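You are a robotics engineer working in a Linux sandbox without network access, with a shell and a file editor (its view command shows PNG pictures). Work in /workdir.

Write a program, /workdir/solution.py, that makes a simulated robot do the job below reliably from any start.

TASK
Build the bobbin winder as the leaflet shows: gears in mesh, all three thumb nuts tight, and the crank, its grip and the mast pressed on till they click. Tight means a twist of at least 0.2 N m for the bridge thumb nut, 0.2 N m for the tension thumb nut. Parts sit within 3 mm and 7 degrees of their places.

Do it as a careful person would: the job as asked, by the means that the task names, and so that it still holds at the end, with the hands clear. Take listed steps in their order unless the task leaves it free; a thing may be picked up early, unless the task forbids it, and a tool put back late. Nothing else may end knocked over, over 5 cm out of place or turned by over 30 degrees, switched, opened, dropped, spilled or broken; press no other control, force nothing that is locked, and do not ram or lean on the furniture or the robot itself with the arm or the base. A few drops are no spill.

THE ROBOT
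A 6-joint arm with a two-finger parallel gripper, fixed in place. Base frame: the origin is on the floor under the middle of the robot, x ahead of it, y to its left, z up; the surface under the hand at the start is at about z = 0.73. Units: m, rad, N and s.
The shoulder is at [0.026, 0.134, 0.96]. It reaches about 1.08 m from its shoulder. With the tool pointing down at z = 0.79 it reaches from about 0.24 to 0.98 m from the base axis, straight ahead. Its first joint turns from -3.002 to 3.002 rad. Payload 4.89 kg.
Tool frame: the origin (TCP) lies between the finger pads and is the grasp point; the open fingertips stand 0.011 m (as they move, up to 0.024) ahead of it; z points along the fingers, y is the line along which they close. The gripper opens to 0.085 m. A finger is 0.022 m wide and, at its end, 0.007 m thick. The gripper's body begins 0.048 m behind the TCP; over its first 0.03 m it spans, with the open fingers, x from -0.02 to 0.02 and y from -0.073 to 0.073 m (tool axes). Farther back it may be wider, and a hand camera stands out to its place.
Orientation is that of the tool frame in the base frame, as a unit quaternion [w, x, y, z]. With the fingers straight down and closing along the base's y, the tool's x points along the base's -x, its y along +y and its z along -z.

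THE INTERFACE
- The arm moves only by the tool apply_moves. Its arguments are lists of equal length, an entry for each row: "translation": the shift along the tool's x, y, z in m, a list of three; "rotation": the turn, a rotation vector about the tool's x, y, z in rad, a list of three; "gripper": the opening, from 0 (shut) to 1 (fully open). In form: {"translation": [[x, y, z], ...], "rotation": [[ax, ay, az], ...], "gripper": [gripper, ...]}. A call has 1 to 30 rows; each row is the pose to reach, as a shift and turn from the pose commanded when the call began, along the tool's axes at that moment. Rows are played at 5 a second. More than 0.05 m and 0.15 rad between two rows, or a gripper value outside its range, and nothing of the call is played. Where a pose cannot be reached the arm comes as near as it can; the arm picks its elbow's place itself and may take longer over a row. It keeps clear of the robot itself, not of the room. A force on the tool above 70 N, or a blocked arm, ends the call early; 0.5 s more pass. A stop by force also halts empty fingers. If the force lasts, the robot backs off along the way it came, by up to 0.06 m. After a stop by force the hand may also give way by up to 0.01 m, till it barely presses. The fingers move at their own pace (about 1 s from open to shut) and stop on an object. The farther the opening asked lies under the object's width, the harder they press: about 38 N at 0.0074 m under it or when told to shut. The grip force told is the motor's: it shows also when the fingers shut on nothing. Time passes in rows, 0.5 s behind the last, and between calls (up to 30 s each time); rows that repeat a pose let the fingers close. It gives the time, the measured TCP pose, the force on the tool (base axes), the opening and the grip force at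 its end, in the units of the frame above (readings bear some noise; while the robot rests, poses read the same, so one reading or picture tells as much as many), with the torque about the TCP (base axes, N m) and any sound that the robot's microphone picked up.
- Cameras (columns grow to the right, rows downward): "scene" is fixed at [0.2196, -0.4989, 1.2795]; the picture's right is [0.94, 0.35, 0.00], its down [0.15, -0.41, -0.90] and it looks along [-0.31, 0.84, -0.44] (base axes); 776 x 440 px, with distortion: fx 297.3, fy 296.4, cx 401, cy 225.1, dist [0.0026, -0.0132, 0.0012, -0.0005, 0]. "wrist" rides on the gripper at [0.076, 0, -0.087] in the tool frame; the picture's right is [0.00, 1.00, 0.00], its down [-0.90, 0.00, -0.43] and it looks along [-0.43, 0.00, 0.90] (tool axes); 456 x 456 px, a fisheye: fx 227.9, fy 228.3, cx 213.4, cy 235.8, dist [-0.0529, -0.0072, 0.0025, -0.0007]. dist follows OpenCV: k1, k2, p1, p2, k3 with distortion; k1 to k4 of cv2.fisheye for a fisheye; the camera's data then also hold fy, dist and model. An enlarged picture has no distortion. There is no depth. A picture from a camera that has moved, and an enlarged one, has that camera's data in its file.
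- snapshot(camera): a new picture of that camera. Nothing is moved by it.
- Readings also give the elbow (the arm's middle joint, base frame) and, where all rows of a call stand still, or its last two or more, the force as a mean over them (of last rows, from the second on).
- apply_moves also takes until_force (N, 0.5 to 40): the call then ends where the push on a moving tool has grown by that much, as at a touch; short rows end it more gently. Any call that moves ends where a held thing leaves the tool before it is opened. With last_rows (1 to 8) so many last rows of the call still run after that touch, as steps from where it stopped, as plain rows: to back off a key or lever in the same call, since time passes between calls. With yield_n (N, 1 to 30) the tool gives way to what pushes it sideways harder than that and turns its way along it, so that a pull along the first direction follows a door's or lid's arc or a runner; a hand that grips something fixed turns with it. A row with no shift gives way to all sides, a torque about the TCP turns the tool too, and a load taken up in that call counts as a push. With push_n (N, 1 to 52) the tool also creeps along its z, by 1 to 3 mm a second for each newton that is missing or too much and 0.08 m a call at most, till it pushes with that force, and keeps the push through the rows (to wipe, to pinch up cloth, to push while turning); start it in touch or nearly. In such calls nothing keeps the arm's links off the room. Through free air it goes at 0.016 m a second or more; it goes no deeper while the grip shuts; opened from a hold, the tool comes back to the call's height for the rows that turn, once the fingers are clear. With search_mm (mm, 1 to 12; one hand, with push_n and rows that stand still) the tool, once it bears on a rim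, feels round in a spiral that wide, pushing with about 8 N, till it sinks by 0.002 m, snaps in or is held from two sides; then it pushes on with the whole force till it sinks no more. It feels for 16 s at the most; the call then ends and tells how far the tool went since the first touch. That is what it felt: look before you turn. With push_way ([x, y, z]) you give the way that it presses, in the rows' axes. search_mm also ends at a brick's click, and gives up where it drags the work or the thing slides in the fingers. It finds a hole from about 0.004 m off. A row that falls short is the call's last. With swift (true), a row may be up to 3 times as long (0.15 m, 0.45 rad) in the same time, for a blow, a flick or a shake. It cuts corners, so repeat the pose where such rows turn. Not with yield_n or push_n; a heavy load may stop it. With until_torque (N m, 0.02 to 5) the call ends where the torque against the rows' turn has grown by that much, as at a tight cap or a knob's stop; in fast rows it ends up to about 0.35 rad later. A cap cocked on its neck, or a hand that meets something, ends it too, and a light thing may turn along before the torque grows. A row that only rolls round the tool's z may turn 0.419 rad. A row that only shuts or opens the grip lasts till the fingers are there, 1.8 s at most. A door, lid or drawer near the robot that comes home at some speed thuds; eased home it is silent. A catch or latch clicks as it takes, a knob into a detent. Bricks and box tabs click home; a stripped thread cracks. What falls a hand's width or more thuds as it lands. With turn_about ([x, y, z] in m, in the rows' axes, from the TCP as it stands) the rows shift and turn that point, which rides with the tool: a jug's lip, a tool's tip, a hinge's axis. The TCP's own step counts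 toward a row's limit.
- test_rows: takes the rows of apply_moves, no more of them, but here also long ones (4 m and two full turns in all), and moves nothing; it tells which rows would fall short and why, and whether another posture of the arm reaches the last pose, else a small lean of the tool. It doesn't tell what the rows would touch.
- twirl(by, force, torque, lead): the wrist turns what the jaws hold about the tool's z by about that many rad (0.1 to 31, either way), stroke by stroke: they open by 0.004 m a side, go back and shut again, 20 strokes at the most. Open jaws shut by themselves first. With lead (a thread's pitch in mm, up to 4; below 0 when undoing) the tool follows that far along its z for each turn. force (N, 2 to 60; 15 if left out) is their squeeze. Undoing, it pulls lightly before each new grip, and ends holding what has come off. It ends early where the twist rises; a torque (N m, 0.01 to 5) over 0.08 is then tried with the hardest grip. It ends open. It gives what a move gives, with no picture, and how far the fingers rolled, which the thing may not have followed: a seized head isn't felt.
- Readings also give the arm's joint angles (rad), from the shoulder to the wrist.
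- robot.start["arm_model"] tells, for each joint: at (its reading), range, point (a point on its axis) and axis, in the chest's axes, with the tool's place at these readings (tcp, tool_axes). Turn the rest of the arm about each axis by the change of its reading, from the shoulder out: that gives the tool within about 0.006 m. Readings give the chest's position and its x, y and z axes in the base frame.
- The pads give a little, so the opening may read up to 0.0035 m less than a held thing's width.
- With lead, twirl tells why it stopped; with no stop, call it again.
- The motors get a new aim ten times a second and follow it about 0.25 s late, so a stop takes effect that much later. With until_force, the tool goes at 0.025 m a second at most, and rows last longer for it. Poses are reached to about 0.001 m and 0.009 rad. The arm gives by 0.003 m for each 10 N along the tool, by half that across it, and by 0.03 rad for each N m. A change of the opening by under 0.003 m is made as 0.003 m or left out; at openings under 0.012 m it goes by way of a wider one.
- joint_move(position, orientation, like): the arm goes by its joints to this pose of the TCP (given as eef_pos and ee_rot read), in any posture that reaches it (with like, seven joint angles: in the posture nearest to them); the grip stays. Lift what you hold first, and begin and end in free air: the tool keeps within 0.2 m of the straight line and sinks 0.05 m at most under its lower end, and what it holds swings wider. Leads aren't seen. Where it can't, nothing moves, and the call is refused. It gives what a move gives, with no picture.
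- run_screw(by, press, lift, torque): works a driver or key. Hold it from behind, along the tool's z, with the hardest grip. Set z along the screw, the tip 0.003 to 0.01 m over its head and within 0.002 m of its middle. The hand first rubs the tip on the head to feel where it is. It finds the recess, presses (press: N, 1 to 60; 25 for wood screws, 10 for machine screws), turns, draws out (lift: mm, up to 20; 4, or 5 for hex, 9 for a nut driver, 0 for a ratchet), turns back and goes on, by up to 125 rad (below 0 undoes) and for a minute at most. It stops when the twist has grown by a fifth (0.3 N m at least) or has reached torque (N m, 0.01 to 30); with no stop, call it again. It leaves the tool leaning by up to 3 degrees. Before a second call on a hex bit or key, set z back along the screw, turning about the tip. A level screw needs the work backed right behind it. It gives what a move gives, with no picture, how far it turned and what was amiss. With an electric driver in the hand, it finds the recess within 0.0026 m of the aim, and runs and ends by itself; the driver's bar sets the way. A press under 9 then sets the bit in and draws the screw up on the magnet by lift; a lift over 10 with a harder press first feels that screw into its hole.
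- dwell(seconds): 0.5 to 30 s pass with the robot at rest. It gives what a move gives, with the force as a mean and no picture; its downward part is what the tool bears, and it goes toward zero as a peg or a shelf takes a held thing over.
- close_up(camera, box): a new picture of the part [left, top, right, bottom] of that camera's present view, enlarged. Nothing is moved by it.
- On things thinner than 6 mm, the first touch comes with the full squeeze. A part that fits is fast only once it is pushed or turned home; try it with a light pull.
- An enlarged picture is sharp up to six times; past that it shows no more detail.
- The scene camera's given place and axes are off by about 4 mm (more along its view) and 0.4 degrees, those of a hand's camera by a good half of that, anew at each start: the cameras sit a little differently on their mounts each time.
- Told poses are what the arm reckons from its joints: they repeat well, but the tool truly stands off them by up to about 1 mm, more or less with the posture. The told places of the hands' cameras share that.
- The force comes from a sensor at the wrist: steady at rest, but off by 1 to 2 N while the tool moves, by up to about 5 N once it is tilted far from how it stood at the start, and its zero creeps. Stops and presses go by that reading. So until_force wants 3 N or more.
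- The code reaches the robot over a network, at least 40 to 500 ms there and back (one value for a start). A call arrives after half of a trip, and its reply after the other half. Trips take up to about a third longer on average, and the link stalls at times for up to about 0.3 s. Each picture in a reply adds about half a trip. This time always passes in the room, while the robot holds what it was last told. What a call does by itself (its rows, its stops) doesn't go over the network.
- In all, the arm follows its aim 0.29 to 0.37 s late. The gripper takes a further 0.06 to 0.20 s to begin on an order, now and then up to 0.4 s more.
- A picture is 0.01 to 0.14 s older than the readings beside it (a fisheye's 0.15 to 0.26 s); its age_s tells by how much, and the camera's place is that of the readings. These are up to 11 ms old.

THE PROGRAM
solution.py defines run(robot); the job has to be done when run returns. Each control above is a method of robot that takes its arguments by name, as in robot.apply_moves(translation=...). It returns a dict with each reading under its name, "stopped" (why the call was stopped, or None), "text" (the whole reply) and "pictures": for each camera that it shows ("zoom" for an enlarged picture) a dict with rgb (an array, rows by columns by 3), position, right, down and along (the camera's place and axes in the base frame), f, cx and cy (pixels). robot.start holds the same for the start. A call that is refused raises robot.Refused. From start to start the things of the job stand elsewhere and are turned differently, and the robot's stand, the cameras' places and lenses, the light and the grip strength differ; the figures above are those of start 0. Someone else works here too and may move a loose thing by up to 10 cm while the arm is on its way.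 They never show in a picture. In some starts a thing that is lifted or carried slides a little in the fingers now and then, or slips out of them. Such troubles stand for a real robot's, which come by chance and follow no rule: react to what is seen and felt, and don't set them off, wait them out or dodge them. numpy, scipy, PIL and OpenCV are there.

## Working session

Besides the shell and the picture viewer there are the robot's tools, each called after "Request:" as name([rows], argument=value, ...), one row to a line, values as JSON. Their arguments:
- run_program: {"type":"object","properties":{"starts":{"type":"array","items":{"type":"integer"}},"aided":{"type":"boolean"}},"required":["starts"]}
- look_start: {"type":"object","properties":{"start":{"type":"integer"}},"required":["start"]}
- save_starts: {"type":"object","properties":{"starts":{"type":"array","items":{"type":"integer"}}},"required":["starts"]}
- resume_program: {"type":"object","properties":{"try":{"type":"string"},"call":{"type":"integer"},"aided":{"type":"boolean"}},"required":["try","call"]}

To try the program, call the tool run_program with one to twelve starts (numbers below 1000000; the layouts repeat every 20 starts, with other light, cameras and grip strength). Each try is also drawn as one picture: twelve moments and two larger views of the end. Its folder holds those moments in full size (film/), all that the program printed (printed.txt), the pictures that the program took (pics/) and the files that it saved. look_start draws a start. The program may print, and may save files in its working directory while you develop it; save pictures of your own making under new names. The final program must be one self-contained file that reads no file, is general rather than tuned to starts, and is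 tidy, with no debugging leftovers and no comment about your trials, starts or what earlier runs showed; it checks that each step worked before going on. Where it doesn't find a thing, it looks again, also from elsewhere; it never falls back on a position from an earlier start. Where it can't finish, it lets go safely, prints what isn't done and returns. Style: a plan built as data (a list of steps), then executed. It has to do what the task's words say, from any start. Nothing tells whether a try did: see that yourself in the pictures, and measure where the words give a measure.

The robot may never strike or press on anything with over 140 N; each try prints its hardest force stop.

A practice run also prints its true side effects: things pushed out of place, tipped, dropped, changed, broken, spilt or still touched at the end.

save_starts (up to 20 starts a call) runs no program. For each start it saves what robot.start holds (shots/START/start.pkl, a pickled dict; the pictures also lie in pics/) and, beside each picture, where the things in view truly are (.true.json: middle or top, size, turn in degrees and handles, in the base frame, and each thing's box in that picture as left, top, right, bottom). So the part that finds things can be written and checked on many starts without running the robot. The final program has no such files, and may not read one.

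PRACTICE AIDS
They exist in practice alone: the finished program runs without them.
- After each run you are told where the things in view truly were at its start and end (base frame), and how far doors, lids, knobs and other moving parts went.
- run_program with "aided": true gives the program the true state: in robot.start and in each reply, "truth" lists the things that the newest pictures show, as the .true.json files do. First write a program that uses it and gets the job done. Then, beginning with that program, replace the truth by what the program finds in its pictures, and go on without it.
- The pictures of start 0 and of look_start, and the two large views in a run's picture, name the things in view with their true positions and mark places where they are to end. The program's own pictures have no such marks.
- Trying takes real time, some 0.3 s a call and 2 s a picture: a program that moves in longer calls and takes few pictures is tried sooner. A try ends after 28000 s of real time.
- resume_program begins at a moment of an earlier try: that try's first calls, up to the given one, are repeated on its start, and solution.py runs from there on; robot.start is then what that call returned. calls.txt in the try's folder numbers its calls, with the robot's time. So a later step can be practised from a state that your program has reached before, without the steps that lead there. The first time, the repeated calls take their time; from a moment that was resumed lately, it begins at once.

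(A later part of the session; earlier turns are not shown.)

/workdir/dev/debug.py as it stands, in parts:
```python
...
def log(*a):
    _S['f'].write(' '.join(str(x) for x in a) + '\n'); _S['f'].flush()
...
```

Request:
run_program(starts=[0,1,2,3,4,5], aided=true)

```text
start 0: the program ran to its end; ended at 788 s after 531 calls; force stops 1, the hardest at 70 N; side effects: none; picture: runs/025_start0/film.png
truly, at the start (base frame, m): winder base middle [0.403, 0.361, 0.765], turned 82.0 degrees; large gear middle [0.733, 0.154, 0.762], turned -16.0 degrees; middle gear middle [0.571, 0.105, 0.748], turned -119.0 degrees; spindle gear middle [0.664, 0.103, 0.755], turned -45.0 degrees; bridge spacer middle [0.531, 0.23, 0.737], turned -24.0 degrees; bridge spacer middle [0.444, 0.146, 0.737], turned -52.0 degrees; gear bridge middle [0.564, 0.186, 0.748], turned 45.0 degrees; bare steel bobbin middle [0.203, 0.564, 0.743], turned -44.0 degrees; tension disc middle [0.153, 0.52, 0.747], turned -46.0 degrees; tension disc middle [0.203, 0.468, 0.747], turned -46.0 degrees; tension felt middle [0.102, 0.571, 0.747], turned -46.0 degrees; tension spring middle [0.082, 0.479, 0.744], turned 119.0 degrees; cone holder middle [0.159, 0.61, 0.753], turned -46.0 degrees; small thread cone middle [0.339, 0.746, 0.769], turned 59.0 degrees; bridge thumb nut middle [0.649, 0.017, 0.744], turned 13.0 degrees; bridge thumb nut middle [0.243, 0.514, 0.744], turned -94.0 degrees
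truly, at the end (base frame, m): winder base middle [0.402, 0.36, 0.765], turned 82.0 degrees; large gear middle [0.412, 0.432, 0.772], turned -8.0 degrees; middle gear middle [0.404, 0.378, 0.758], turned -158.0 degrees; spindle gear middle [0.541, 0.224, 0.755], turned -46.0 degrees; bridge spacer middle [0.396, 0.315, 0.753], turned -55.0 degrees; gear bridge middle [0.556, 0.182, 0.746], turned 39.0 degrees; tension disc middle [0.203, 0.468, 0.747], turned -46.0 degrees; cone holder middle [0.159, 0.61, 0.753], turned -46.0 degrees; small thread cone middle [0.339, 0.746, 0.769], turned 59.0 degrees; bridge thumb nut middle [0.396, 0.315, 0.779], turned 58.0 degrees; bridge thumb nut middle [0.42, 0.487, 0.779], turned -112.0 degrees; winder crank middle [0.519, 0.112, 0.75], turned 42.0 degrees; crank grip middle [0.568, -0.01, 0.747], turned 126.0 degrees; tension thumb nut middle [0.241, 0.604, 0.744], turned -66.0 degrees; thread mast middle [0.292, 0.6, 0.798], turned -46.0 degrees; gear tray middle [0.596, 0.138, 0.737], turned -50.0 degrees
spindle gear: the part slipped out of the fingers
spindle gear: the fingers met something on their way to the spindle gear
spindle gear: the fingers did not close on the spindle gear
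spindle gear: the fingers did not close on the spindle gear

start 1: the program ran to its end; ended at 1108 s after 648 calls; force stops 0; side effects: none; picture: runs/025_start1/film.png
truly, at the start (base frame, m): winder base middle [0.452, 0.395, 0.765], turned 59.0 degrees; large gear middle [0.755, 0.259, 0.762], turned 117.0 degrees; middle gear middle [0.657, 0.244, 0.748], turned -48.0 degrees; spindle gear middle [0.698, 0.207, 0.755], turned 19.0 degrees; bridge spacer middle [0.542, 0.168, 0.744], turned -115.0 degrees; bridge spacer middle [0.642, 0.169, 0.744], turned -48.0 degrees; gear bridge middle [0.604, 0.285, 0.748], turned 42.0 degrees; bare steel bobbin middle [0.223, 0.84, 0.736], turned -95.0 degrees; tension disc middle [0.196, 0.627, 0.747], turned -45.0 degrees; tension disc middle [0.247, 0.576, 0.747], turned -45.0 degrees; tension felt middle [0.145, 0.678, 0.747], turned -45.0 degrees; tension spring middle [0.279, 0.606, 0.744], turned 149.0 degrees; cone holder middle [0.202, 0.718, 0.753], turned -45.0 degrees; small thread cone middle [0.312, 0.755, 0.776], turned -141.0 degrees; bridge thumb nut middle [0.723, 0.145, 0.744], turned 59.0 degrees; bridge thumb nut middle [0.313, 0.642, 0.744], turned -170.0 degrees
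truly, at the end (base frame, m): winder base middle [0.452, 0.395, 0.765], turned 59.0 degrees; large gear middle [0.489, 0.457, 0.772], turned 148.0 degrees; middle gear middle [0.461, 0.411, 0.758], turned -61.0 degrees; spindle gear middle [0.446, 0.384, 0.765], turned 34.0 degrees; gear bridge middle [0.473, 0.43, 0.763], turned 59.0 degrees; bare steel bobbin middle [0.446, 0.384, 0.774], turned -154.0 degrees; tension disc middle [0.436, 0.288, 0.762], turned -61.0 degrees; tension disc middle [0.436, 0.288, 0.767], turned -42.0 degrees; tension felt middle [0.436, 0.288, 0.758], turned -123.0 degrees; tension spring middle [0.435, 0.288, 0.776], turned 120.0 degrees; cone holder middle [0.368, 0.314, 0.762], turned -80.0 degrees; small thread cone middle [0.369, 0.315, 0.789], turned -169.0 degrees; bridge thumb nut middle [0.429, 0.355, 0.779], turned 76.0 degrees; winder crank middle [0.499, 0.473, 0.8], turned 58.0 degrees; crank grip middle [0.509, 0.489, 0.813], turned -142.0 degrees; tension thumb nut middle [0.436, 0.288, 0.797], turned 158.0 degrees
left thumb nut: the part slipped out of the fingers
upper disc: the part slipped out of the fingers
tension thumb nut: the part slipped out of the fingers
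cone holder: the part slipped out of the fingers

start 2: the program ran to its end; ended at 2233 s after 1044 calls; force stops 0; side effects: none; picture: runs/025_start2/film.png
truly, at the start (base frame, m): winder base middle [0.436, 0.374, 0.765], turned 74.0 degrees; large gear middle [0.724, 0.219, 0.762], turned -43.0 degrees; middle gear middle [0.639, 0.117, 0.748], turned -112.0 degrees; spindle gear middle [0.695, 0.098, 0.755], turned -126.0 degrees; bridge spacer middle [0.571, 0.277, 0.737], turned -145.0 degrees; bridge spacer middle [0.53, 0.112, 0.744], turned 169.0 degrees; gear bridge middle [0.605, 0.215, 0.748], turned 47.0 degrees; bare steel bobbin middle [0.263, 0.557, 0.743], turned 87.0 degrees; tension disc middle [0.196, 0.556, 0.747], turned -45.0 degrees; tension disc middle [0.247, 0.506, 0.747], turned -45.0 degrees; tension felt middle [0.145, 0.607, 0.747], turned -45.0 degrees; tension spring middle [0.291, 0.631, 0.744], turned 35.0 degrees; cone holder middle [0.202, 0.647, 0.753], turned -45.0 degrees; small thread cone middle [0.431, 0.714, 0.769], turned 29.0 degrees; bridge thumb nut middle [0.814, 0.181, 0.744], turned 32.0 degrees; bridge thumb nut middle [0.188, 0.719, 0.74], turned 75.0 degrees
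truly, at the end (base frame, m): winder base middle [0.436, 0.374, 0.765], turned 74.0 degrees; large gear middle [0.456, 0.444, 0.772], turned -18.0 degrees; middle gear middle [0.441, 0.392, 0.758], turned -84.0 degrees; spindle gear middle [0.433, 0.363, 0.765], turned -104.0 degrees; bridge spacer middle [0.53, 0.163, 0.744], turned -142.0 degrees; gear bridge middle [0.447, 0.414, 0.761], turned 74.0 degrees; bare steel bobbin middle [0.433, 0.363, 0.774], turned 148.0 degrees; tension disc middle [0.447, 0.268, 0.767], turned -100.0 degrees; tension disc middle [0.447, 0.268, 0.762], turned -76.0 degrees; tension felt middle [0.447, 0.268, 0.758], turned -88.0 degrees; tension spring middle [0.347, 0.504, 0.737], turned 44.0 degrees; cone holder middle [0.375, 0.275, 0.762], turned -104.0 degrees; small thread cone middle [0.375, 0.275, 0.789], turned -2.0 degrees; bridge thumb nut middle [0.423, 0.33, 0.779], turned -2.0 degrees; winder crank middle [0.461, 0.462, 0.8], turned 74.0 degrees; crank grip middle [0.466, 0.481, 0.813], turned -29.0 degrees
large gear: the part slipped out of the fingers
right spacer: the part slipped out of the fingers
right spacer: the fingers did not close on the spacer
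right spacer: the fingers met something on their way to the spacer

start 3: the program ran to its end; ended at 1288 s after 763 calls; force stops 1, the hardest at 70 N; side effects: none; picture: runs/025_start3/film.png
truly, at the start (base frame, m): winder base middle [0.376, 0.397, 0.765], turned 145.0 degrees; large gear middle [0.705, 0.238, 0.762], turned -63.0 degrees; middle gear middle [0.606, 0.215, 0.748], turned -42.0 degrees; spindle gear middle [0.654, 0.172, 0.755], turned -42.0 degrees; bridge spacer middle [0.558, 0.175, 0.744], turned -42.0 degrees; bridge spacer middle [0.6, 0.138, 0.744], turned -42.0 degrees; gear bridge middle [0.549, 0.25, 0.748], turned 48.0 degrees; bare steel bobbin middle [0.03, 0.594, 0.743], turned -115.0 degrees; tension disc middle [0.161, 0.592, 0.747], turned -45.0 degrees; tension disc middle [0.211, 0.541, 0.747], turned -45.0 degrees; tension felt middle [0.11, 0.643, 0.747], turned -45.0 degrees; tension spring middle [0.186, 0.786, 0.737], turned 91.0 degrees; cone holder middle [0.196, 0.651, 0.753], turned -94.0 degrees; small thread cone middle [0.325, 0.752, 0.769], turned -1.0 degrees; bridge thumb nut middle [0.602, 0.067, 0.744], turned 75.0 degrees; bridge thumb nut middle [0.113, 0.556, 0.744], turned 112.0 degrees
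truly, at the end (base frame, m): winder base middle [0.376, 0.397, 0.765], turned 145.0 degrees; large gear middle [0.317, 0.437, 0.772], turned -35.0 degrees; middle gear middle [0.361, 0.407, 0.758], turned -13.0 degrees; spindle gear middle [0.386, 0.39, 0.765], turned 22.0 degrees; gear bridge middle [0.342, 0.42, 0.763], turned 145.0 degrees; bare steel bobbin middle [0.386, 0.39, 0.774], turned -101.0 degrees; tension disc middle [0.481, 0.372, 0.762], turned -81.0 degrees; tension disc middle [0.481, 0.373, 0.767], turned -76.0 degrees; tension felt middle [0.481, 0.373, 0.758], turned -75.0 degrees; tension spring middle [0.481, 0.373, 0.776], turned 47.0 degrees; cone holder middle [0.45, 0.307, 0.762], turned -83.0 degrees; small thread cone middle [0.451, 0.306, 0.789], turned 138.0 degrees; bridge thumb nut middle [0.27, 0.469, 0.773], turned -15.0 degrees; bridge thumb nut middle [0.413, 0.37, 0.779], turned 122.0 degrees; winder crank middle [0.302, 0.448, 0.8], turned 145.0 degrees; crank grip middle [0.286, 0.459, 0.814], turned 48.0 degrees
right spacer: the part slipped out of the fingers
right thumb nut: the part slipped out of the fingers
right thumb nut: the black thumb nut cannot be taken up
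right thumb nut: the right thumb nut is not down in its place

start 4: the program ran to its end; ended at 1531 s after 770 calls; force stops 0; side effects: none; picture: runs/025_start4/film.png
truly, at the start (base frame, m): winder base middle [0.42, 0.494, 0.765], turned 31.0 degrees; large gear middle [0.781, 0.358, 0.762], turned 134.0 degrees; middle gear middle [0.67, 0.268, 0.748], turned -59.0 degrees; spindle gear middle [0.768, 0.248, 0.755], turned 75.0 degrees; bridge spacer middle [0.552, 0.324, 0.737], turned 143.0 degrees; bridge spacer middle [0.624, 0.384, 0.737], turned 32.0 degrees; gear bridge middle [0.659, 0.339, 0.748], turned 43.0 degrees; bare steel bobbin middle [0.221, 0.617, 0.743], turned -110.0 degrees; tension disc middle [0.231, 0.663, 0.747], turned -45.0 degrees; tension disc middle [0.282, 0.612, 0.747], turned -45.0 degrees; tension felt middle [0.18, 0.713, 0.747], turned -45.0 degrees; tension spring middle [0.195, 0.569, 0.744], turned -97.0 degrees; cone holder middle [0.237, 0.753, 0.753], turned -45.0 degrees; small thread cone middle [0.42, 0.802, 0.769], turned -61.0 degrees; bridge thumb nut middle [0.737, 0.184, 0.744], turned -47.0 degrees; bridge thumb nut middle [0.147, 0.58, 0.74], turned -168.0 degrees
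truly, at the end (base frame, m): winder base middle [0.42, 0.494, 0.765], turned 31.0 degrees; large gear middle [0.482, 0.532, 0.772], turned 122.0 degrees; middle gear middle [0.436, 0.503, 0.758], turned -68.0 degrees; spindle gear middle [0.409, 0.488, 0.765], turned 149.0 degrees; gear bridge middle [0.455, 0.515, 0.763], turned 31.0 degrees; bare steel bobbin middle [0.41, 0.488, 0.774], turned -114.0 degrees; tension disc middle [0.356, 0.407, 0.767], turned -80.0 degrees; tension disc middle [0.355, 0.407, 0.762], turned -28.0 degrees; tension felt middle [0.355, 0.408, 0.758], turned -77.0 degrees; tension spring middle [0.355, 0.408, 0.776], turned -122.0 degrees; cone holder middle [0.308, 0.463, 0.762], turned -47.0 degrees; small thread cone middle [0.308, 0.464, 0.789], turned -71.0 degrees; bridge thumb nut middle [0.529, 0.56, 0.773], turned 174.0 degrees; bridge thumb nut middle [0.381, 0.47, 0.779], turned -156.0 degrees; winder crank middle [0.498, 0.542, 0.8], turned 32.0 degrees; crank grip middle [0.514, 0.552, 0.813], turned 164.0 degrees
spindle gear: the part slipped out of the fingers
middle gear: the part slipped out of the fingers
bridge: the part slipped out of the fingers
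left thumb nut: the part slipped out of the fingers

start 5: the program ran to its end; ended at 2499 s after 981 calls; force stops 0; side effects: none; picture: runs/025_start5/film.png
truly, at the start (base frame, m): winder base middle [0.538, 0.358, 0.765], turned -129.0 degrees; large gear middle [0.825, 0.232, 0.762], turned -48.0 degrees; middle gear middle [0.753, 0.168, 0.748], turned 68.0 degrees; spindle gear middle [0.893, 0.175, 0.755], turned -171.0 degrees; bridge spacer middle [0.602, 0.226, 0.737], turned 27.0 degrees; bridge spacer middle [0.69, 0.164, 0.744], turned -81.0 degrees; gear bridge middle [0.694, 0.232, 0.748], turned 42.0 degrees; bare steel bobbin middle [0.327, 0.585, 0.743], turned -158.0 degrees; tension disc middle [0.267, 0.556, 0.747], turned -45.0 degrees; tension disc middle [0.317, 0.506, 0.747], turned -45.0 degrees; tension felt middle [0.216, 0.607, 0.747], turned -45.0 degrees; tension spring middle [0.34, 0.752, 0.744], turned 68.0 degrees; cone holder middle [0.272, 0.647, 0.753], turned -45.0 degrees; small thread cone middle [0.419, 0.73, 0.769], turned -112.0 degrees; bridge thumb nut middle [0.773, 0.098, 0.744], turned -51.0 degrees; bridge thumb nut middle [0.27, 0.458, 0.744], turned -45.0 degrees
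truly, at the end (base frame, m): winder base middle [0.538, 0.358, 0.765], turned -129.0 degrees; large gear middle [0.493, 0.301, 0.772], turned -46.0 degrees; middle gear middle [0.527, 0.344, 0.758], turned 83.0 degrees; spindle gear middle [0.545, 0.367, 0.765], turned -170.0 degrees; gear bridge middle [0.512, 0.326, 0.763], turned -129.0 degrees; bare steel bobbin middle [0.545, 0.368, 0.774], turned 142.0 degrees; tension disc middle [0.57, 0.461, 0.767], turned -66.0 degrees; tension disc middle [0.57, 0.461, 0.762], turned -86.0 degrees; tension felt middle [0.57, 0.461, 0.758], turned -61.0 degrees; tension spring middle [0.398, 0.682, 0.744], turned 59.0 degrees; cone holder middle [0.633, 0.425, 0.762], turned -67.0 degrees; small thread cone middle [0.633, 0.425, 0.789], turned -139.0 degrees; bridge thumb nut middle [0.567, 0.394, 0.779], turned -54.0 degrees; bridge thumb nut middle [0.458, 0.258, 0.779], turned -94.0 degrees; winder crank middle [0.48, 0.289, 0.8], turned -136.0 degrees; crank grip middle [0.466, 0.275, 0.814], turned 80.0 degrees
large gear: the part slipped out of the fingers
middle gear: the part slipped out of the fingers
left spacer: the part slipped out of the fingers
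right spacer: the part slipped out of the fingers
```

```bash
cd /workdir; cat > dev/drops.sh <<'E'
#!/bin/bash
# per step with a drop: how many attempts, and the troubles
for f in /workdir/runs/$1*/log.txt; do echo "## $(basename $(dirname $f))"; awk '
/^== /{n=$0; sub(/ #.*/,"",n); sub(/^== /,"",n); if(n!=cur){ if(d) print "  " cur ": " msg; cur=n; msg=""; d=0 } }
/DROPPED/{d=1; msg=msg "drop"}
/^SAID/{ m=$0; sub(/^SAID [^:]*: /,"",m); if (m !~ /slipped/ || msg !~ /drop$/) msg=msg " | " substr(m,1,38); else msg=msg "."; d=1}
/GAVE UP/{msg=msg " GAVE UP"}
/DRAGGED/{msg=msg " drag"}
/set down/{if(d) msg=msg " sd"}
END{ if(d) print "  " cur ": " msg}' $f; done
E
chmod +x dev/drops.sh; dev/drops.sh 025
```

```text
## 025_start0
  spindle gear: drop. | the fingers met something on their way | the fingers did not close on the spind | the fingers did not close on the spind GAVE UP
  large gear: drop.
  middle gear: drop. sd
  right spacer: drop.
  bridge:  | the fingers met something on their way | the fingers met something on their way | the fingers met something on their way | the fingers met something on their way GAVE UP
  crank:  | the arm was stopped on its way (stoppe sd | the fingers met something on their way | the fingers met something on their way | the fingers met something on their way GAVE UP | spindle gear, bridge, crank
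## 025_start1
  left thumb nut: drop.
  upper disc: drop.
  tension thumb nut:  drag | the part slipped out of the fingers
  cone holder: drop.
  thread mast: drop. | SAID The bobbin winder is built.
## 025_start2
  large gear: drop.
  right spacer: drop. | the fingers did not close on the space drag | the fingers met something on their way | the fingers met something on their way GAVE UP
  bridge: drop. drag
  left thumb nut: drop. sd
  right thumb nut: drop.
  crank grip:  | the part slipped out of the fingers sd
  lower disc: drop.
  upper disc:  | the fingers did not close on the tensi
  spring: drop. sd sd sd sd sd sd sd sd | the spring cannot be taken up sd sd sd sd sd sd sd sd | the spring cannot be taken up sd sd sd sd sd sd sd sd | the spring cannot be taken up GAVE UP
  tension thumb nut: drop.
  cone holder: drop.
  thread cone: drop.
  thread mast:  | right spacer, spring
## 025_start3
  right spacer: drop.
  right thumb nut: drop. sd | the black thumb nut cannot be taken up | the right thumb nut is not down in its | the right thumb nut is not down in its GAVE UP
  crank: drop.
  felt: drop. | the fingers did not close on the felt | the fingers did not close on the felt
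  tension thumb nut:  | the part slipped out of the fingers
  cone holder: drop. | the part slipped out of the fingers
  thread cone: drop. sd
  thread mast:  | right thumb nut
## 025_start4
  spindle gear: drop.
  middle gear: drop.
  bridge: drop. drag
  left thumb nut: drop. sd
  right thumb nut:  | the right thumb nut is not down in its | the right thumb nut is not down in its | the right thumb nut is not down in its
  upper disc: drop.
  cone holder: drop. sd
  thread mast:  | SAID The bobbin winder is built.
## 025_start5
  large gear: drop.
  middle gear: drop.
  left spacer: drop.
  right spacer: drop.
  right thumb nut: drop | the right thumb nut is not down in its
  felt: drop. sd | the fingers did not close on the felt | the fingers did not close on the felt
  spring: drop. | the spring cannot be taken up | the spring cannot be taken up | the spring cannot be taken up GAVE UP
  tension thumb nut: drop.
  cone holder: drop. sd
  bobbin:  | the bobbin is not down in its place | the fingers did not close on the bobbi | the fingers met something on their way drag | the bobbin cannot be taken up GAVE UP
  thread mast:  | spring, bobbin
```

```bash
cd /workdir && ls dev && wc -l dev/*.py solution.py && cat dev/build.sh && ls runs | tail -12
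```

```text
arm.py
bench.py
build.py
build.sh
debug.py
drops.py
drops.sh
dry.py
ed.py
exp1.py
explib.py
find.py
fitlib.py
lg.sh
measure.py
mock.py
mont.py
parts.py
resume.sh
stitch.py
vision.py
x1.py
   216 dev/arm.py
   166 dev/bench.py
   723 dev/build.py
   104 dev/debug.py
    35 dev/drops.py
    21 dev/dry.py
     5 dev/ed.py
    31 dev/exp1.py
    22 dev/explib.py
   147 dev/find.py
    92 dev/fitlib.py
    32 dev/measure.py
    25 dev/mock.py
     6 dev/mont.py
   138 dev/parts.py
    25 dev/stitch.py
   480 dev/vision.py
    19 dev/x1.py
  2009 solution.py
  4296 total
#!/bin/bash
# dev/build.sh [extra files] -> solution.py
cd /workdir/dev; cat vision.py parts.py find.py bench.py arm.py build.py "$@" > ../solution.py; python3 -m pyflakes ../solution.py 2>/dev/null | grep -v "imported but\|redefinition"; python3 -c "import runpy; runpy.run_path('/workdir/solution.py')"
024_start37
024_start38
024_start39
024_start43
024_start48
024_start52
025_start0
025_start1
025_start2
025_start3
025_start4
025_start5
```

```bash
cd /workdir && cat dev/build.py
```

```text
# ----------------------------------------------------------------------------- the plan

@dataclass(frozen=True)
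class Step:
    """One part and its place on a host: the base or an earlier step's part (mm, in the host's frame)."""
    name: str
    kind: Kind
    host: str
    place: tuple
    rise: float             # how far above its place the part begins to go over something
    finish: str = 'set'     # 'set', 'screw' or 'press'
    yaw: float = 0.0        # in the base's frame
    play: float = 0.0       # how far its place may move when the host turns


def on_post(name, kind, post, z, finish='set', yaw=0.0):
    x, y, height = POSTS[post][:3]
    return Step(name, kind, 'base', (x, y, z), height - z, finish, yaw)


PLAN = [
    on_post('spindle gear', SPINDLE_GEAR, 'spindle', 0.5),
    on_post('large gear', LARGE_GEAR, 'large', 0.5),
    on_post('middle gear', MIDDLE_GEAR, 'middle', 0.5, yaw=np.pi / 18),
    on_post('left spacer', SPACER, 'left stud', 0),
    on_post('right spacer', SPACER, 'right stud', 0),
    Step('bridge', BRIDGE, 'base', (39, 0, 14), 36),
    on_post('left thumb nut', BLACK_NUT, 'left stud', 20, 'screw'),
    on_post('right thumb nut', BLACK_NUT, 'right stud', 20, 'screw'),
    Step('crank', CRANK, 'large gear', (0, 0, 40), 9, 'press'),
    Step('crank grip', GRIP, 'crank', (THROW, 0, 14), 13, 'press', play=4),
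    on_post('felt', FELT, 'tension', 10),
    on_post('lower disc', DISC, 'tension', 14),
    on_post('upper disc', DISC, 'tension', 18.3),
    on_post('spring', SPRING, 'tension', 22.5),
    on_post('tension thumb nut', BRASS_NUT, 'tension', 37.5, 'screw'),
    on_post('cone holder', HOLDER, 'cone', 0),
    Step('thread cone', CONE, 'cone holder', (0, 0, 4), 28),
    Step('bobbin', BOBBIN, 'spindle gear', (0, 0, 21.5), 16),
    on_post('thread mast', MAST, 'mast', 0, 'press'),
]
SHORT = {'set': 1.8 * MM, 'screw': 8 * MM, 'press': 4 * MM}     # how far above its place a part may stop at first
SEATED = 2.4 * MM
THREAD_PITCH, TWIST, PRESS = 1.0, 0.3, 50                       # mm, N m, N
ATTEMPTS = 8


# ----------------------------------------------------------------------------- the builder

TRAVEL_ROOM = 0.014
APPROACH = 0.035
LEVEL = np.radians(5)
GRID = np.radians(15)
# how far a pose may be off when it is fitted to a picture: three shifts (m) and three turns (rad)
STANDING = np.array([2, 2, 0.02, 1, 1, 50]) * MM
LEANING = np.array([2, 2, 3, 100, 100, 50]) * MM
GRIPPED = np.array([1, 1, 0.02, 2, 2, 50]) * MM
SLID = np.array([0.15, 1, 4, 5, 50, 50]) * MM
ON_POST = np.array([0.1, 0.1, 3, 5, 5, 50]) * MM


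@dataclass
class Grasp:
    hold: Pose      # the part's pose in the tool's frame
    gap: float      # the opening with which the fingers come and go
    cost: float


def crowding(clearances):
    """A cost for coming close to things; infinite for touching one."""
    if clearances.min() < 0.3 * MM:
        return np.inf
    return float((np.exp(-clearances / (4 * MM)) + 2 * np.exp(-clearances / MM)).sum())


def approach(tool, length=APPROACH):
    return [tool.shifted(-tool.axis * back) for back in np.arange(0, length + MM, 0.005)]


def standoff(kind):
    """How far back from its grasp the fingertips are well clear of a part."""
    _, z, depth, _ = kind.hold
    return (kind.size[2] - z + depth) * MM + 0.018


def apart(a, b):
    """How far two poses differ (m), a turn counting by what it does to a point 0.1 m off."""
    return np.linalg.norm(a.p - b.p) + 0.1 * np.linalg.norm(turn_vector(a.R.T @ b.R))


def can_stand(hold, gap):
    """Whether a part held so can be stood on a flat top without the hand touching it."""
    hand = hand_balls(gap)
    return (hold.local(hand[:, :3])[:, 2] - hand[:, 3]).min() > -2 * MM


def grasps(part, roll):
    """The ways to take hold of a part, each with a cost for leaning, shallow or off-centre holds."""
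    kind, pose = part.kind, part.pose
    x, z, depth, width = np.array(kind.hold) * MM
    if kind.period > np.pi:
        level = pose.R.T @ turn(EZ * pose.yaw)
        frames = [turn(EZ * yaw) for yaw in (0, np.pi)]
        if pose.tilt > LEVEL:
            frames += [level @ frame for frame in frames]
    else:
        first = bearing(pose.R[2]) if pose.tilt > LEVEL else -pose.yaw
        frames = [turn(EZ * (first + i * GRID)) for i in range(24)]
    for pitch in np.radians([0, *[s * a for a in (12, 24, 36, 48, 60, 75, 90) for s in (-1, 1)]]):
        for frame in frames:
            axes = frame @ hand_axes(0, pitch)
            world = pose.R @ axes
            lean = np.arccos(np.clip(-world[2, 2], -1, 1))
            if lean > 0.9:
                continue
            tool = Pose((x, 0, z), axes) @ Pose((0, 0, depth - tip_reach(width)))
            cost = lean + 2 * abs(world[2, 1]) + (2 + 0.3 * abs(pitch)) * (axes[2, 2] > -0.999)
            cost += 0.08 * abs(wrist_roll(Pose(part.middle, world)) - roll)
            cost += 3 * (not can_stand(tool.shifted(-3 * MM * tool.axis).inverse(), width + 0.01))
            for shallow in np.arange(0, depth + 0.6 * MM + 3 * MM * lean, 1.5 * MM):
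                for offset in (0, -5 * MM, 5 * MM):
                    for room in (10 * MM, 5 * MM):
                        yield Grasp((tool @ Pose((offset, 0, -shallow))).inverse(), width + room,
                                    cost + 300 * shallow + 120 * abs(offset) + 0.4 * (room < 10 * MM))


def wiggle(tool, pivot, radius, sway):
    """Rows that shake the tool round its pose, sideways and about the upright through a point."""
    phases = np.linspace(0, 1, ROWS)
    turned_tools = swivelled(tool, pivot, sway * np.sin(4 * np.pi * phases))
    return [turned_tool.shifted(radius * np.sin(np.pi * phase) ** 2 * heading(7.4 * np.pi * phase))
            for turned_tool, phase in zip(turned_tools, phases)]


class Builder:
    def __init__(self, robot):
        self.arm = Arm(robot)
        self.bench = None
        self.held = None        # the part in the fingers, with its pose in the tool's frame
        self.wanted = []
        self.last_seen = {}
        self.bumps = []         # where the hand has met something that it did not know of

    # ------------------------------------------------------------------------- getting about

    def clearances(self, tools, gap, without=None, held=None):
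        hand = hand_balls(gap)
        if held:
            hull = held.pose.at(held.kind.shape.hull)
            hand = np.vstack([hand, np.c_[hull, np.zeros(len(hull))]])
        cloud = [np.c_[tool.at(hand[:, :3]), hand[:, 3]] for tool in tools]
        return self.bench.clearances(np.vstack(cloud + [Posture(t.p, t.axis).balls for t in tools]), without)

    def free_height(self, tool, z, gap):
        """The lowest height from z up at which the hand, with what it holds, has room to travel."""
        while z < 1.08:
            over = Pose((*tool.p[:2], z), tool.R)
            lack = TRAVEL_ROOM - min(self.clearances([over], g, held=self.held).min() for g in {self.arm.gap, gap} - {None})
            if lack < 0:
                break
            z += lack + 0.003
        return z

    def travel(self, goal, gap=None):
        """Goes across to the goal, no higher than the things on the way call for."""
        start = self.arm.pose
        count = 3 + int(np.linalg.norm(goal.p - start.p) / 0.015 + abs(wrist_roll(goal) - wrist_roll(start)) / 0.15)
        way = between(start, goal, np.linspace(0, 1, count))
        low = min(start.p[2], goal.p[2])
        heights = np.array([self.free_height(tool, low, gap) for tool in way])
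        heights[[0, -1]] = np.maximum(heights[[0, -1]], (start.p[2], goal.p[2]))
        heights = np.minimum(np.maximum.accumulate(heights), np.maximum.accumulate(heights[::-1])[::-1])
        steps = np.abs(np.subtract.outer(np.arange(count), np.arange(count)))
        heights = (heights - 0.012 * np.clip(steps - 2, 0, None)).max(1)
        way = [Pose((*tool.p[:2], z), tool.R) for tool, z in zip(way, heights)]
        self.arm.follow(straight(start, way[0]), way, straight(way[-1], goal), gap=gap)

    def stand_over(self, point, height, yaw):
        """Brings the camera as nearly over a point, and the hand as near to this yaw, as it can."""
        gap = self.arm.gap_order if self.held else FULL_GAP
        inward = unit((SHOULDER - point) * (1, 1, 0))
        options = [(pull * 30 + rise * 10 + abs(off), pull, rise, off) for pull in np.arange(0, 0.3, 0.03)
                   for rise in np.arange(0, 0.2, 0.03) for off in np.arange(-5, 7) * np.pi / 6]
        for _, pull, rise, off in sorted(options):
            axes = hand_axes(yaw + off)
            tool = Pose(point + pull * inward + (height + rise) * EZ - axes @ CAMERA_MOUNT.p, axes)
            if reachable(tool) and self.clearances([tool], gap, held=self.held).min() > TRAVEL_ROOM:
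                return self.travel(tool, gap)
        raise Trouble('there is no place to look from')

    def screens(self, without=None):
        tool = self.arm.pose
        return (self.bench.assembly(without) + [part.body for part in self.bench.loose if part is not without]
                + [(finger_screen(self.arm.gap), tool)] + ([(self.held.kind.shape, tool @ self.held.pose)] if self.held else []))

    # ------------------------------------------------------------------------- taking stock

    def survey(self):
        arm = self.arm
        yaw = np.pi / 4
        high = Pose(heading(yaw) * 0.55 + 1.25 * EZ, hand_axes(yaw))
        arm.move(Pose((*arm.pose.p[:2], 1.1), arm.pose.R), high, gap=FULL_GAP)
        picture = arm.robot.snapshot(camera='wrist')['pictures']['wrist']

        def overview():
            view = View(picture, told_pose(picture), arm.balance)
            return TopView([view], heading(yaw) * 0.636 + TRAY_Z * EZ, 0.7, 0.0025, yaw - np.pi / 2)
        arm.balance = white_balance(overview())
        self.bench = Bench(overview())
        self.find_base()
        self.calibrate()
        tops = []
        for i, tray in enumerate(self.bench.trays):
            tops.append(self.scan(tray.pose.p + 0.03 * self.bench.frame.R[:, 0]))
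            self.bench.trays[i] = Tray(tops[-1], patches(opened(BLUE.mask(tops[-1].image), 5))[0])
        self.bench.take_stock(tops, self.wanted)
        self.search(self.bench.frame.p, lambda: len(self.bench.loose) == len(self.wanted))

    def search(self, near, enough):
        """Looks over the bench, from this point outwards, till it has found enough."""
        bench = self.bench
        stations = [bench.front.at((x, y, 0)) for x in (0.15, 0.36) for y in np.linspace(-1, 1, 4) * (bench.spread + 0.12)]
        for centre in [near] + sorted(stations, key=lambda centre: np.linalg.norm(centre - near)):
            if enough():
                return
            top = self.scan(centre * (1, 1, 0) + TRAY_Z * EZ)
            bench.review(top)
            bench.take_stock([top], self.wanted)

    def scan(self, centre):
        self.stand_over(centre, 0.42, self.bench.frame.yaw)
        return self.arm.scan(centre * (1, 1, 0) + PLATE_Z * EZ, 0.24, 3)

    def find_base(self):
        """Finds the base from above; while its posts are bare, they tell which end is which."""
        arm, bench = self.arm, self.bench
        self.stand_over(bench.base.p, 0.36, bench.frame.yaw)
        plate = bench.find_plate(arm.scan(bench.base.p, 0.28, 1))
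        yaw = bench.base.yaw + wrap(plate.yaw - bench.base.yaw, np.pi)
        view = arm.look(plate.p, 0.17)
        fits = []
        for end in (0,) if bench.mounted else (0, np.pi):
            tries = [slide_search(BASE, upright(plate.p, yaw + end + off), view, (EX, EY), 0.025)
                     for off in np.radians(np.arange(-6, 6.1, 1))]
            pose = refine(BASE, max(tries, key=lambda t: t[0])[1], [view], np.array([0.005, 0.005, 0, 0, 0, 0.03]),
                          reaches=(4, 2, 1.5, 1))
            marks = slide_search(POST_SET, pose, view, (EX, EY), 0.004)
            fits.append((marks[0], pose))
        bench.base = max(fits, key=lambda fit: fit[0])[1]

    def check_base(self):
        """Finds the base anew, in case it has moved."""
        before = self.bench.base
        self.find_base()
        if apart(before, self.bench.base) < 0.002:
            self.bench.base = before

    def calibrate(self):
        bench, arm = self.bench, self.arm
        views, poses = [], []
        for roll, over, spots in ((0, -1, (-0.085, 0)), (1.3, 1, (0, 0.098)), (2.6, -1, (-0.085, 0)),
                                  (0, 1, (0, 0.098)), (-1.3, -1, (-0.085, 0)), (-2.6, 1, (0, 0.098))):
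            tool = Posture(bench.base.at([0.06 * over, 0, 0.16]), -EZ).tool(roll)
            self.travel(tool.shifted(-0.03 * tool.R[:, 0]))
            for x in spots:
                view = arm.look(bench.base.at([x, 0, 0.02]), 0.065)
                screens = [(finger_screen(arm.gap), arm.pose)]
                pose = slide_search(POST_SET, bench.base, view, (EX, EY), 0.007, screens)[1]
                pose = refine(POST_SET, pose, [view], np.array([0.003, 0.003, 0.003, 0, 0, 0.01]), screens)
                if support(POST_SET, pose, [view], screens) > 0.35:
                    views.append(view)
                    poses.append(pose)
        if len(views) < 5:
            raise Trouble('the posts of the base cannot be made out')
        arm.mount_error, bench.base = calibrate(POST_SET, poses, views, PLATE_Z)

    # ------------------------------------------------------------------------- picking up

    def placements(self, step, hold):
        """The tool's poses that put a part, held so, in its place."""
        seat = self.seat(step)
        period = step.kind.period or GRID
        turns = np.arange(round(2 * np.pi / period)) * period
        return [(angle, seat @ upright((0, 0, 0), angle) @ hold.inverse()) for angle in turns]

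    def best_placement(self, step, grasp, roll):
        best = np.inf, 0
        for angle, tool in sorted(self.placements(step, grasp.hold), key=lambda p: abs(wrist_roll(p[1]) - roll)):
            cost = 0.08 * abs(wrist_roll(tool) - roll)
            if cost < best[0] - 0.1 and reachable(tool):
                best = min(best, (cost + crowding(self.clearances(approach(tool, 0.02), grasp.gap)), angle))
        return best

    def choose_grasp(self, part, step):
        best = Grasp(None, 0, np.inf)
        for grasp in sorted(grasps(part, wrist_roll(self.arm.pose)), key=lambda grasp: grasp.cost):
            if grasp.cost >= best.cost - 0.3:
                break
            tool = part.pose @ grasp.hold.inverse()
            if reachable(tool) and reachable(tool.shifted(0.1 * EZ - APPROACH * tool.axis)):
                grasp.cost += crowding(self.clearances(approach(tool), grasp.gap, part))
                grasp.cost += sum(4 * np.exp(-apart(tool, bump) / 0.03) for bump in self.bumps)
                if part.kind.period > np.pi and grasp.cost < best.cost:
                    grasp.cost += min(3.0, self.best_placement(step, grasp, wrist_roll(tool))[0])
                best = min(best, grasp, key=lambda grasp: grasp.cost)
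< truncated lines 308-429 >
...found: found[0])[1]
            pose = refine(kind.shape, pose, [view], slack, screens, reaches=(0.8, 0.5, 0.4), axes=arm.pose.R)
            return support(kind.shape, pose, [view], screens), pose
        score, pose = fit((x, y), 0.0007 if lifted else 0.002, [0], GRIPPED)
        if lifted and score < 0.8 * self.held.score:
            score, pose = max((score + 0.05, pose), fit((EZ, y), 0.008, np.arange(-3, 4) * 0.05, SLID),
                              key=lambda found: found[0])
        self.held = Part(kind, arm.pose.inverse() @ pose, score)

    def free_place(self, rest, gap):
        """A pose nearby, with room round it, in which the held part can be put down; rest: how, on a floor at 0."""
        arm, bench, held = self.arm, self.bench, self.held
        hull = rest.at(held.kind.shape.hull[::3]) * (1, 1, 0)
        plan = np.vstack([hull + 0.011 * ring * heading(a) for ring in (1, 2) for a in np.arange(6) * np.pi / 3])
        rim = cv2.convexHull(plan[:, :2].astype(np.float32))[::2, 0]
        cloud = np.vstack([plan + z * EZ for z in (0.004, 0.012)])
        square = Pose((0, 0, rest.at(held.kind.shape.hull)[:, 2].max() + tip_reach(gap)), STRAIGHT_DOWN)
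        spots = [bench.front.at((x, y, 0)) for x in np.arange(0.06, 0.4, 0.02) for y in np.arange(-0.56, 0.57, 0.02)]
        for spot in sorted(spots, key=lambda spot: np.linalg.norm(spot - arm.pose.p) + 2 * max(0, np.hypot(*spot[:2]) - 0.75)):
            spot[2] = bench.floor(spot) or np.inf
            if spot[2] > TRAY_Z or bench.clearances(np.array([(*spot + 0.004 * EZ, 0)])).min() < 3.5 * MM:
                continue
            options = []
            for yaw in np.arange(12) * np.pi / 6:
                place = upright(spot, bench.frame.yaw + yaw)
                tool = place @ rest @ held.pose.inverse()
                if (reachable(tool) and reachable(tool.shifted(0.1 * EZ)) and reachable((place @ square).shifted(0.1 * EZ))
                        and bench.clearances(np.c_[place.at(cloud), 0 * cloud[:, 0]]).min() > 3.5 * MM
                        and all(bench.floor(place.at((*corner, 0))) == spot[2] for corner in rim)):
                    room = self.clearances(approach(tool.shifted(4 * MM * EZ)) + [tool.shifted(0.03 * EZ)], gap)
                    cost = crowding(room) + crowding(self.clearances([(place @ square).shifted(0.006 * EZ)], gap))
                    options.append((cost + 0.1 * abs(wrist_roll(tool) - wrist_roll(arm.pose)), yaw, place @ rest))
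            if options and min(options)[0] < 2:
                return min(options)[2]
        raise Trouble(f'there is no free spot for the {held.kind.name}')

    def set_down(self):
        """Puts the held part on a free spot nearby: upright, if the hand's hold allows that, or else as it hangs."""
        arm, held = self.arm, self.held
        kind, gap = held.kind, (held.kind.hold[3] + 10) * MM
        axes = np.eye(3) if can_stand(held.pose, gap) else (arm.pose @ held.pose).R
        hull = kind.shape.hull @ axes.T
        pose = self.free_place(Pose(-np.r_[hull[:, :2].mean(0), hull[:, 2].min()], axes), gap)
        over = (pose @ held.pose.inverse()).shifted(0.02 * EZ)
        self.travel(over)
        arm.feel(over, -0.026 * EZ, 0.0015, 4)
        self.release(gap)
        self.bench.loose.append(Part(kind, pose, SURE))

    def release(self, gap, kind=None):
        kind = kind or self.held.kind
        self.arm.grip(gap)
        self.held = None
        self.arm.move(self.arm.pose.shifted(-self.arm.pose.axis * standoff(kind)))

    def fetch(self, step):
        """Takes a part for this step, upright and square in the fingers."""
        bench, kind = self.bench, step.kind
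        for _ in range(8):
            if not bench.stock(kind):
                self.search(self.last_seen.get(kind, bench.frame.p), partial(bench.stock, kind, FAIR))
            if not bench.stock(kind):
                bench.refuted.clear()
                raise Trouble(f'the {kind.name} is not to be found')
            part = min(bench.stock(kind), key=lambda part: part.pose.tilt - part.score)
            self.last_seen[kind] = part.middle
            grasp = self.close_in(part, step)
            if grasp is None:
                if part.doubts > 1:
                    bench.loose.remove(part)
                    bench.refuted.append(part)
                continue
            self.pick(part, grasp)
            if part.pose.tilt < LEVEL and grasp.hold.tilt > np.pi - LEVEL:
                return grasp
            self.set_down()
        raise Trouble(f'the {kind.name} cannot be taken up')

    # ------------------------------------------------------------------------- mounting

    def seat(self, step):
        bench = self.bench
        host = Pose() if step.host == 'base' else bench.mounted[step.host].pose
        yaw = wrap(host.yaw, np.pi / 2) if step.kind is CRANK else step.yaw
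        return bench.base @ upright(host.at(np.array(step.place) * MM), yaw)

    def sight_base(self, near):
        """Follows the base by the posts that show round a point; seeks it anew if several are not where they were."""
        arm, bench = self.arm, self.bench
        view = arm.look(near + 0.02 * arm.pose.R[:, 0], 0.09)
        screens = self.screens()[2:]
        pose = slide_search(POST_SET, bench.base, view, (EX, EY), 0.003, screens)[1]
        pose = refine(POST_SET, pose, [view], np.array([1, 1, 0, 0, 0, 1]) * MM, screens)
        if support(POST_SET, pose, [view], screens) > 0.35:
            bench.base = pose
        elif len(Trace(view, POST_SET, bench.base, screens).local) > 100:
            here = bench.base.inverse() @ arm.pose
            self.check_base()
            self.travel(bench.base @ here)

    def sight_host(self, step):
        """Measures from above where the part that takes this step's part stands, and how it is turned."""
        arm, bench = self.arm, self.bench
        host = bench.mounted[step.host]
        self.stand_over(self.seat(step).p, 0.15, bearing(-arm.pose.R[:, 0]))
        self.sight_base(self.seat(step).p)
        kind, pose = host.kind, bench.base @ host.pose
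        view = arm.look(Part(kind, pose).middle, host.radius + 0.01)
        screens = self.screens(host)
        turns = np.arange(-12, 13) * 0.035 if kind is CRANK else np.arange(4) * kind.outline_period / 4
        pose = max((slide_search(kind.shape, pose @ upright((0, 0, 0), a), view, (EX, EY), 0.001, screens)
                    for a in turns), key=lambda found: found[0])[1]
        pose = refine(kind.shape, pose, [view], STANDING, screens)
        pose = bench.base.inverse() @ (pose if kind is CRANK else oriented(kind, pose, [view], screens))
        host.pose = upright((*pose.p[:2], host.pose.p[2]), pose.yaw)

    def insert(self, step, angle):
        """Slides the held part over its post; gives how far above its place it stopped."""
        arm = self.arm

        def home():
            return self.seat(step) @ upright((0, 0, 0), angle) @ self.held.pose.inverse()

        def left():
            return arm.pose.p[2] - home().p[2]
        hover = (step.rise + 8) * MM * EZ
        short, astride = SHORT[step.finish], (step.rise - 2.5) * MM
        for attempt in range(3):
            if attempt == 2:
                self.check_base()
            self.travel(home().shifted(hover))
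            self.sight_base(self.seat(step).p)
            self.sight_held()
            arm.feel(home().shifted(hover), -hover - 3 * MM * EZ, 0.0015, 8, yield_n=2)
            if left() > astride:
                arm.push([arm.pose] * 5, 9, search_mm=4)
            if left() < astride:
                break
        else:
            raise Trouble(f'the {step.name} does not go over its post')
        sway = min(step.kind.outline_period / 2, 0.2 if step.kind.period < np.pi else 1.2 / step.kind.size[0]) or 0.1
        for force, radius in ((5, 1.2 * MM), (8, 2 * MM), (20, 0.8 * MM), (35, 0)):
            if left() > short:
                arm.push(wiggle(arm.pose, self.seat(step).p, radius, sway), force)
        return left()

    def point_crank(self, step):
        """Turns the held crank, and the gears with it, till it points along the bridge."""
        seat, gear = self.seat(step), self.bench.mounted[step.host]
        off = wrap(seat.yaw - self.bench.base.yaw)
        if abs(off) > np.radians(2):
            self.arm.follow(swivelled(self.arm.pose, seat.p, np.linspace(0, -off, 12)))
            gear.pose = upright(gear.pose.p, gear.pose.yaw - off)

    def place(self, step):
        arm, bench = self.arm, self.bench
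        if step.host != 'base':
            self.sight_host(step)
        grasp = self.fetch(step)
        grasp.hold = self.held.pose
        cost, angle = self.best_placement(step, grasp, wrist_roll(arm.pose))
        if cost == np.inf:
            raise Trouble(f'there is no room to mount the {step.name}')
        arm.sounds.clear()
        try:
            if self.insert(step, angle) < SHORT[step.finish] and step.kind is CRANK:
                self.point_crank(step)
        except Trouble:
            if arm.holds or np.linalg.norm((arm.pose.p - self.seat(step).p)[:2]) > 0.02:
                raise
        bench.mounted[step.name] = Part(step.kind, bench.base.inverse() @ self.seat(step) @ upright((0, 0, 0), angle))
        self.wanted.remove(step.kind)
        self.release(grasp.gap)

    def sight_mounted(self, step):
        """The best fit of a mounted part along its post."""
        part = self.bench.mounted[step.name]
        kind, seat = part.kind, self.bench.base @ part.pose
        rise = step.rise * MM
        view = self.arm.look(Part(kind, seat).middle + rise / 2 * EZ, part.radius + 0.008 + rise / 3)
        screens = self.screens(part)
        turns = np.arange(-2, 3) * min(kind.outline_period / 5, 0.04) if kind.period else [0]
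        if step.play:
            seat = slide_search(kind.shape, seat, view, (EX, EY), step.play * MM, screens)[1]
        fits = []
        for middle, span, odds in ((0, SEATED, 1.0), (rise / 2 + SEATED, rise / 2, 0.8)):
            pose = max((slide_search(kind.shape, seat @ upright(middle * EZ, a), view, [EZ], span, screens) for a in turns),
                       key=lambda found: found[0])[1]
            pose = refine(kind.shape, pose, [view], ON_POST, screens)
            fits.append(Part(kind, pose, odds * likeness(kind, pose, [view], screens)))
        return max(fits, key=lambda fit: fit.score)

    def height(self, step):
        """Looks how far above its place a part sits on its post; one that is not well on it counts as loose again."""
        bench, part = self.bench, self.bench.mounted[step.name]
        seat = bench.base @ part.pose
        highest = SEATED if step.finish == 'set' else SHORT[step.finish] + 1.5 * MM
        for look in range(3):
            if look == 2:
                self.check_base()
            if look:
                yaw = bearing(-self.arm.pose.R[:, 0]) + 2.1
                self.stand_over(seat.p - 0.07 * heading(yaw), 0.13 + part.radius, yaw)
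                self.sight_base(seat.p)
            seen = self.sight_mounted(step)
            height = seen.pose.p[2] - seat.p[2]
            if seen.score > LIKELY and -SEATED < height < highest:
                part.pose = upright(part.pose.p, seen.pose.yaw - bench.base.yaw)
                return height
        del bench.mounted[step.name]
        self.wanted.append(step.kind)
        self.last_seen[step.kind] = seat.p
        bench.loose += [seen] if seen.score > LIKELY else []
        raise Trouble(f'the {step.name} is not down in its place')

    def screw(self, step, height):
        """Runs a thumb nut down its stud till the twist rises."""
        arm, kind = self.arm, step.kind
        _, z, depth, width = np.array(kind.hold) * MM
        grasp = self.seat(step).p + (z - depth + tip_reach(width) + 1.5 * MM) * EZ
        for _ in range(6):
            arm.move(Posture(grasp + max(height, 0) * EZ, -EZ).tool(wrist_roll(arm.pose)), gap=width + 0.01)
            arm.take(arm.robot.twirl(by=31, force=15, torque=TWIST, lead=THREAD_PITCH))
            height -= arm.reply['fingers rolled'] / (2 * np.pi) * THREAD_PITCH * MM
            if arm.reply['stopped']:
                break
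        tight = 'twist' in (arm.reply['stopped'] or '')
        self.release(width + 0.01, kind)
        return tight

    def press(self, step, height):
        """Presses a part home with the tips of the shut fingers; tells whether it has clicked."""
        arm, kind = self.arm, step.kind
        if not arm.sounds:
            top = self.seat(step).p + (max(height, 0) + kind.crown * MM) * EZ
            over = Posture(top + (tip_reach(0) + 0.008) * EZ, -EZ).tool(wrist_roll(arm.pose))
            back = Pose((*arm.pose.p[:2], max(arm.pose.p[2], over.p[2])), arm.pose.R)
            arm.move(back, over, gap=0)
            arm.grip(0)
            if arm.feel(over, -0.014 * EZ, 0.0015, 4):
                arm.push([arm.pose] * 10, PRESS)
            arm.move(over, back)
            arm.grip(kind.hold[3] * MM + 0.02)
        return bool(arm.sounds)

    def mount(self, step):
        if step.name not in self.bench.mounted:
            self.place(step)
        height = self.height(step)
        if step.finish != 'set':
            if not getattr(self, step.finish)(step, height):
                raise Trouble(f'the {step.name} is not fast')
            if self.height(step) > SEATED:
                raise Trouble(f'the {step.name} is stuck above its place')

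    def recover(self):
        """Gets the hand up and empty."""
        arm = self.arm
        if self.held and not arm.holds:
            self.last_seen[self.held.kind] = arm.pose.p
            self.held = None
        arm.move(arm.pose.shifted(0.03 * EZ))
        if self.held:
            self.set_down()

    def persist(self, name, work):
        """Does a piece of work, anew after each trouble; tells whether it got done."""
        for attempt in range(ATTEMPTS):
            try:
                if attempt:
                    self.recover()
                work()
                return True
            except (Trouble, self.arm.robot.Refused) as trouble:
                print(f'{name}: {trouble}')
        return False

    def withdraw(self):
        self.recover()
        self.arm.move(self.arm.pose.shifted(0.06 * EZ))

    def execute(self, plan):
        """Takes the steps in their order; gives those that are left undone."""
        left = list(plan)
        self.wanted = [step.kind for step in plan]
        if self.persist('survey', self.survey):
            while left and self.persist(left[0].name, partial(self.mount, left[0])):
                left.pop(0)
        self.persist('withdrawal', self.withdraw)
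        return left


def run(robot):
    left = Builder(robot).execute(PLAN)
    print('Not done: ' + ', '.join(step.name for step in left) if left else 'The bobbin winder is built.')
```

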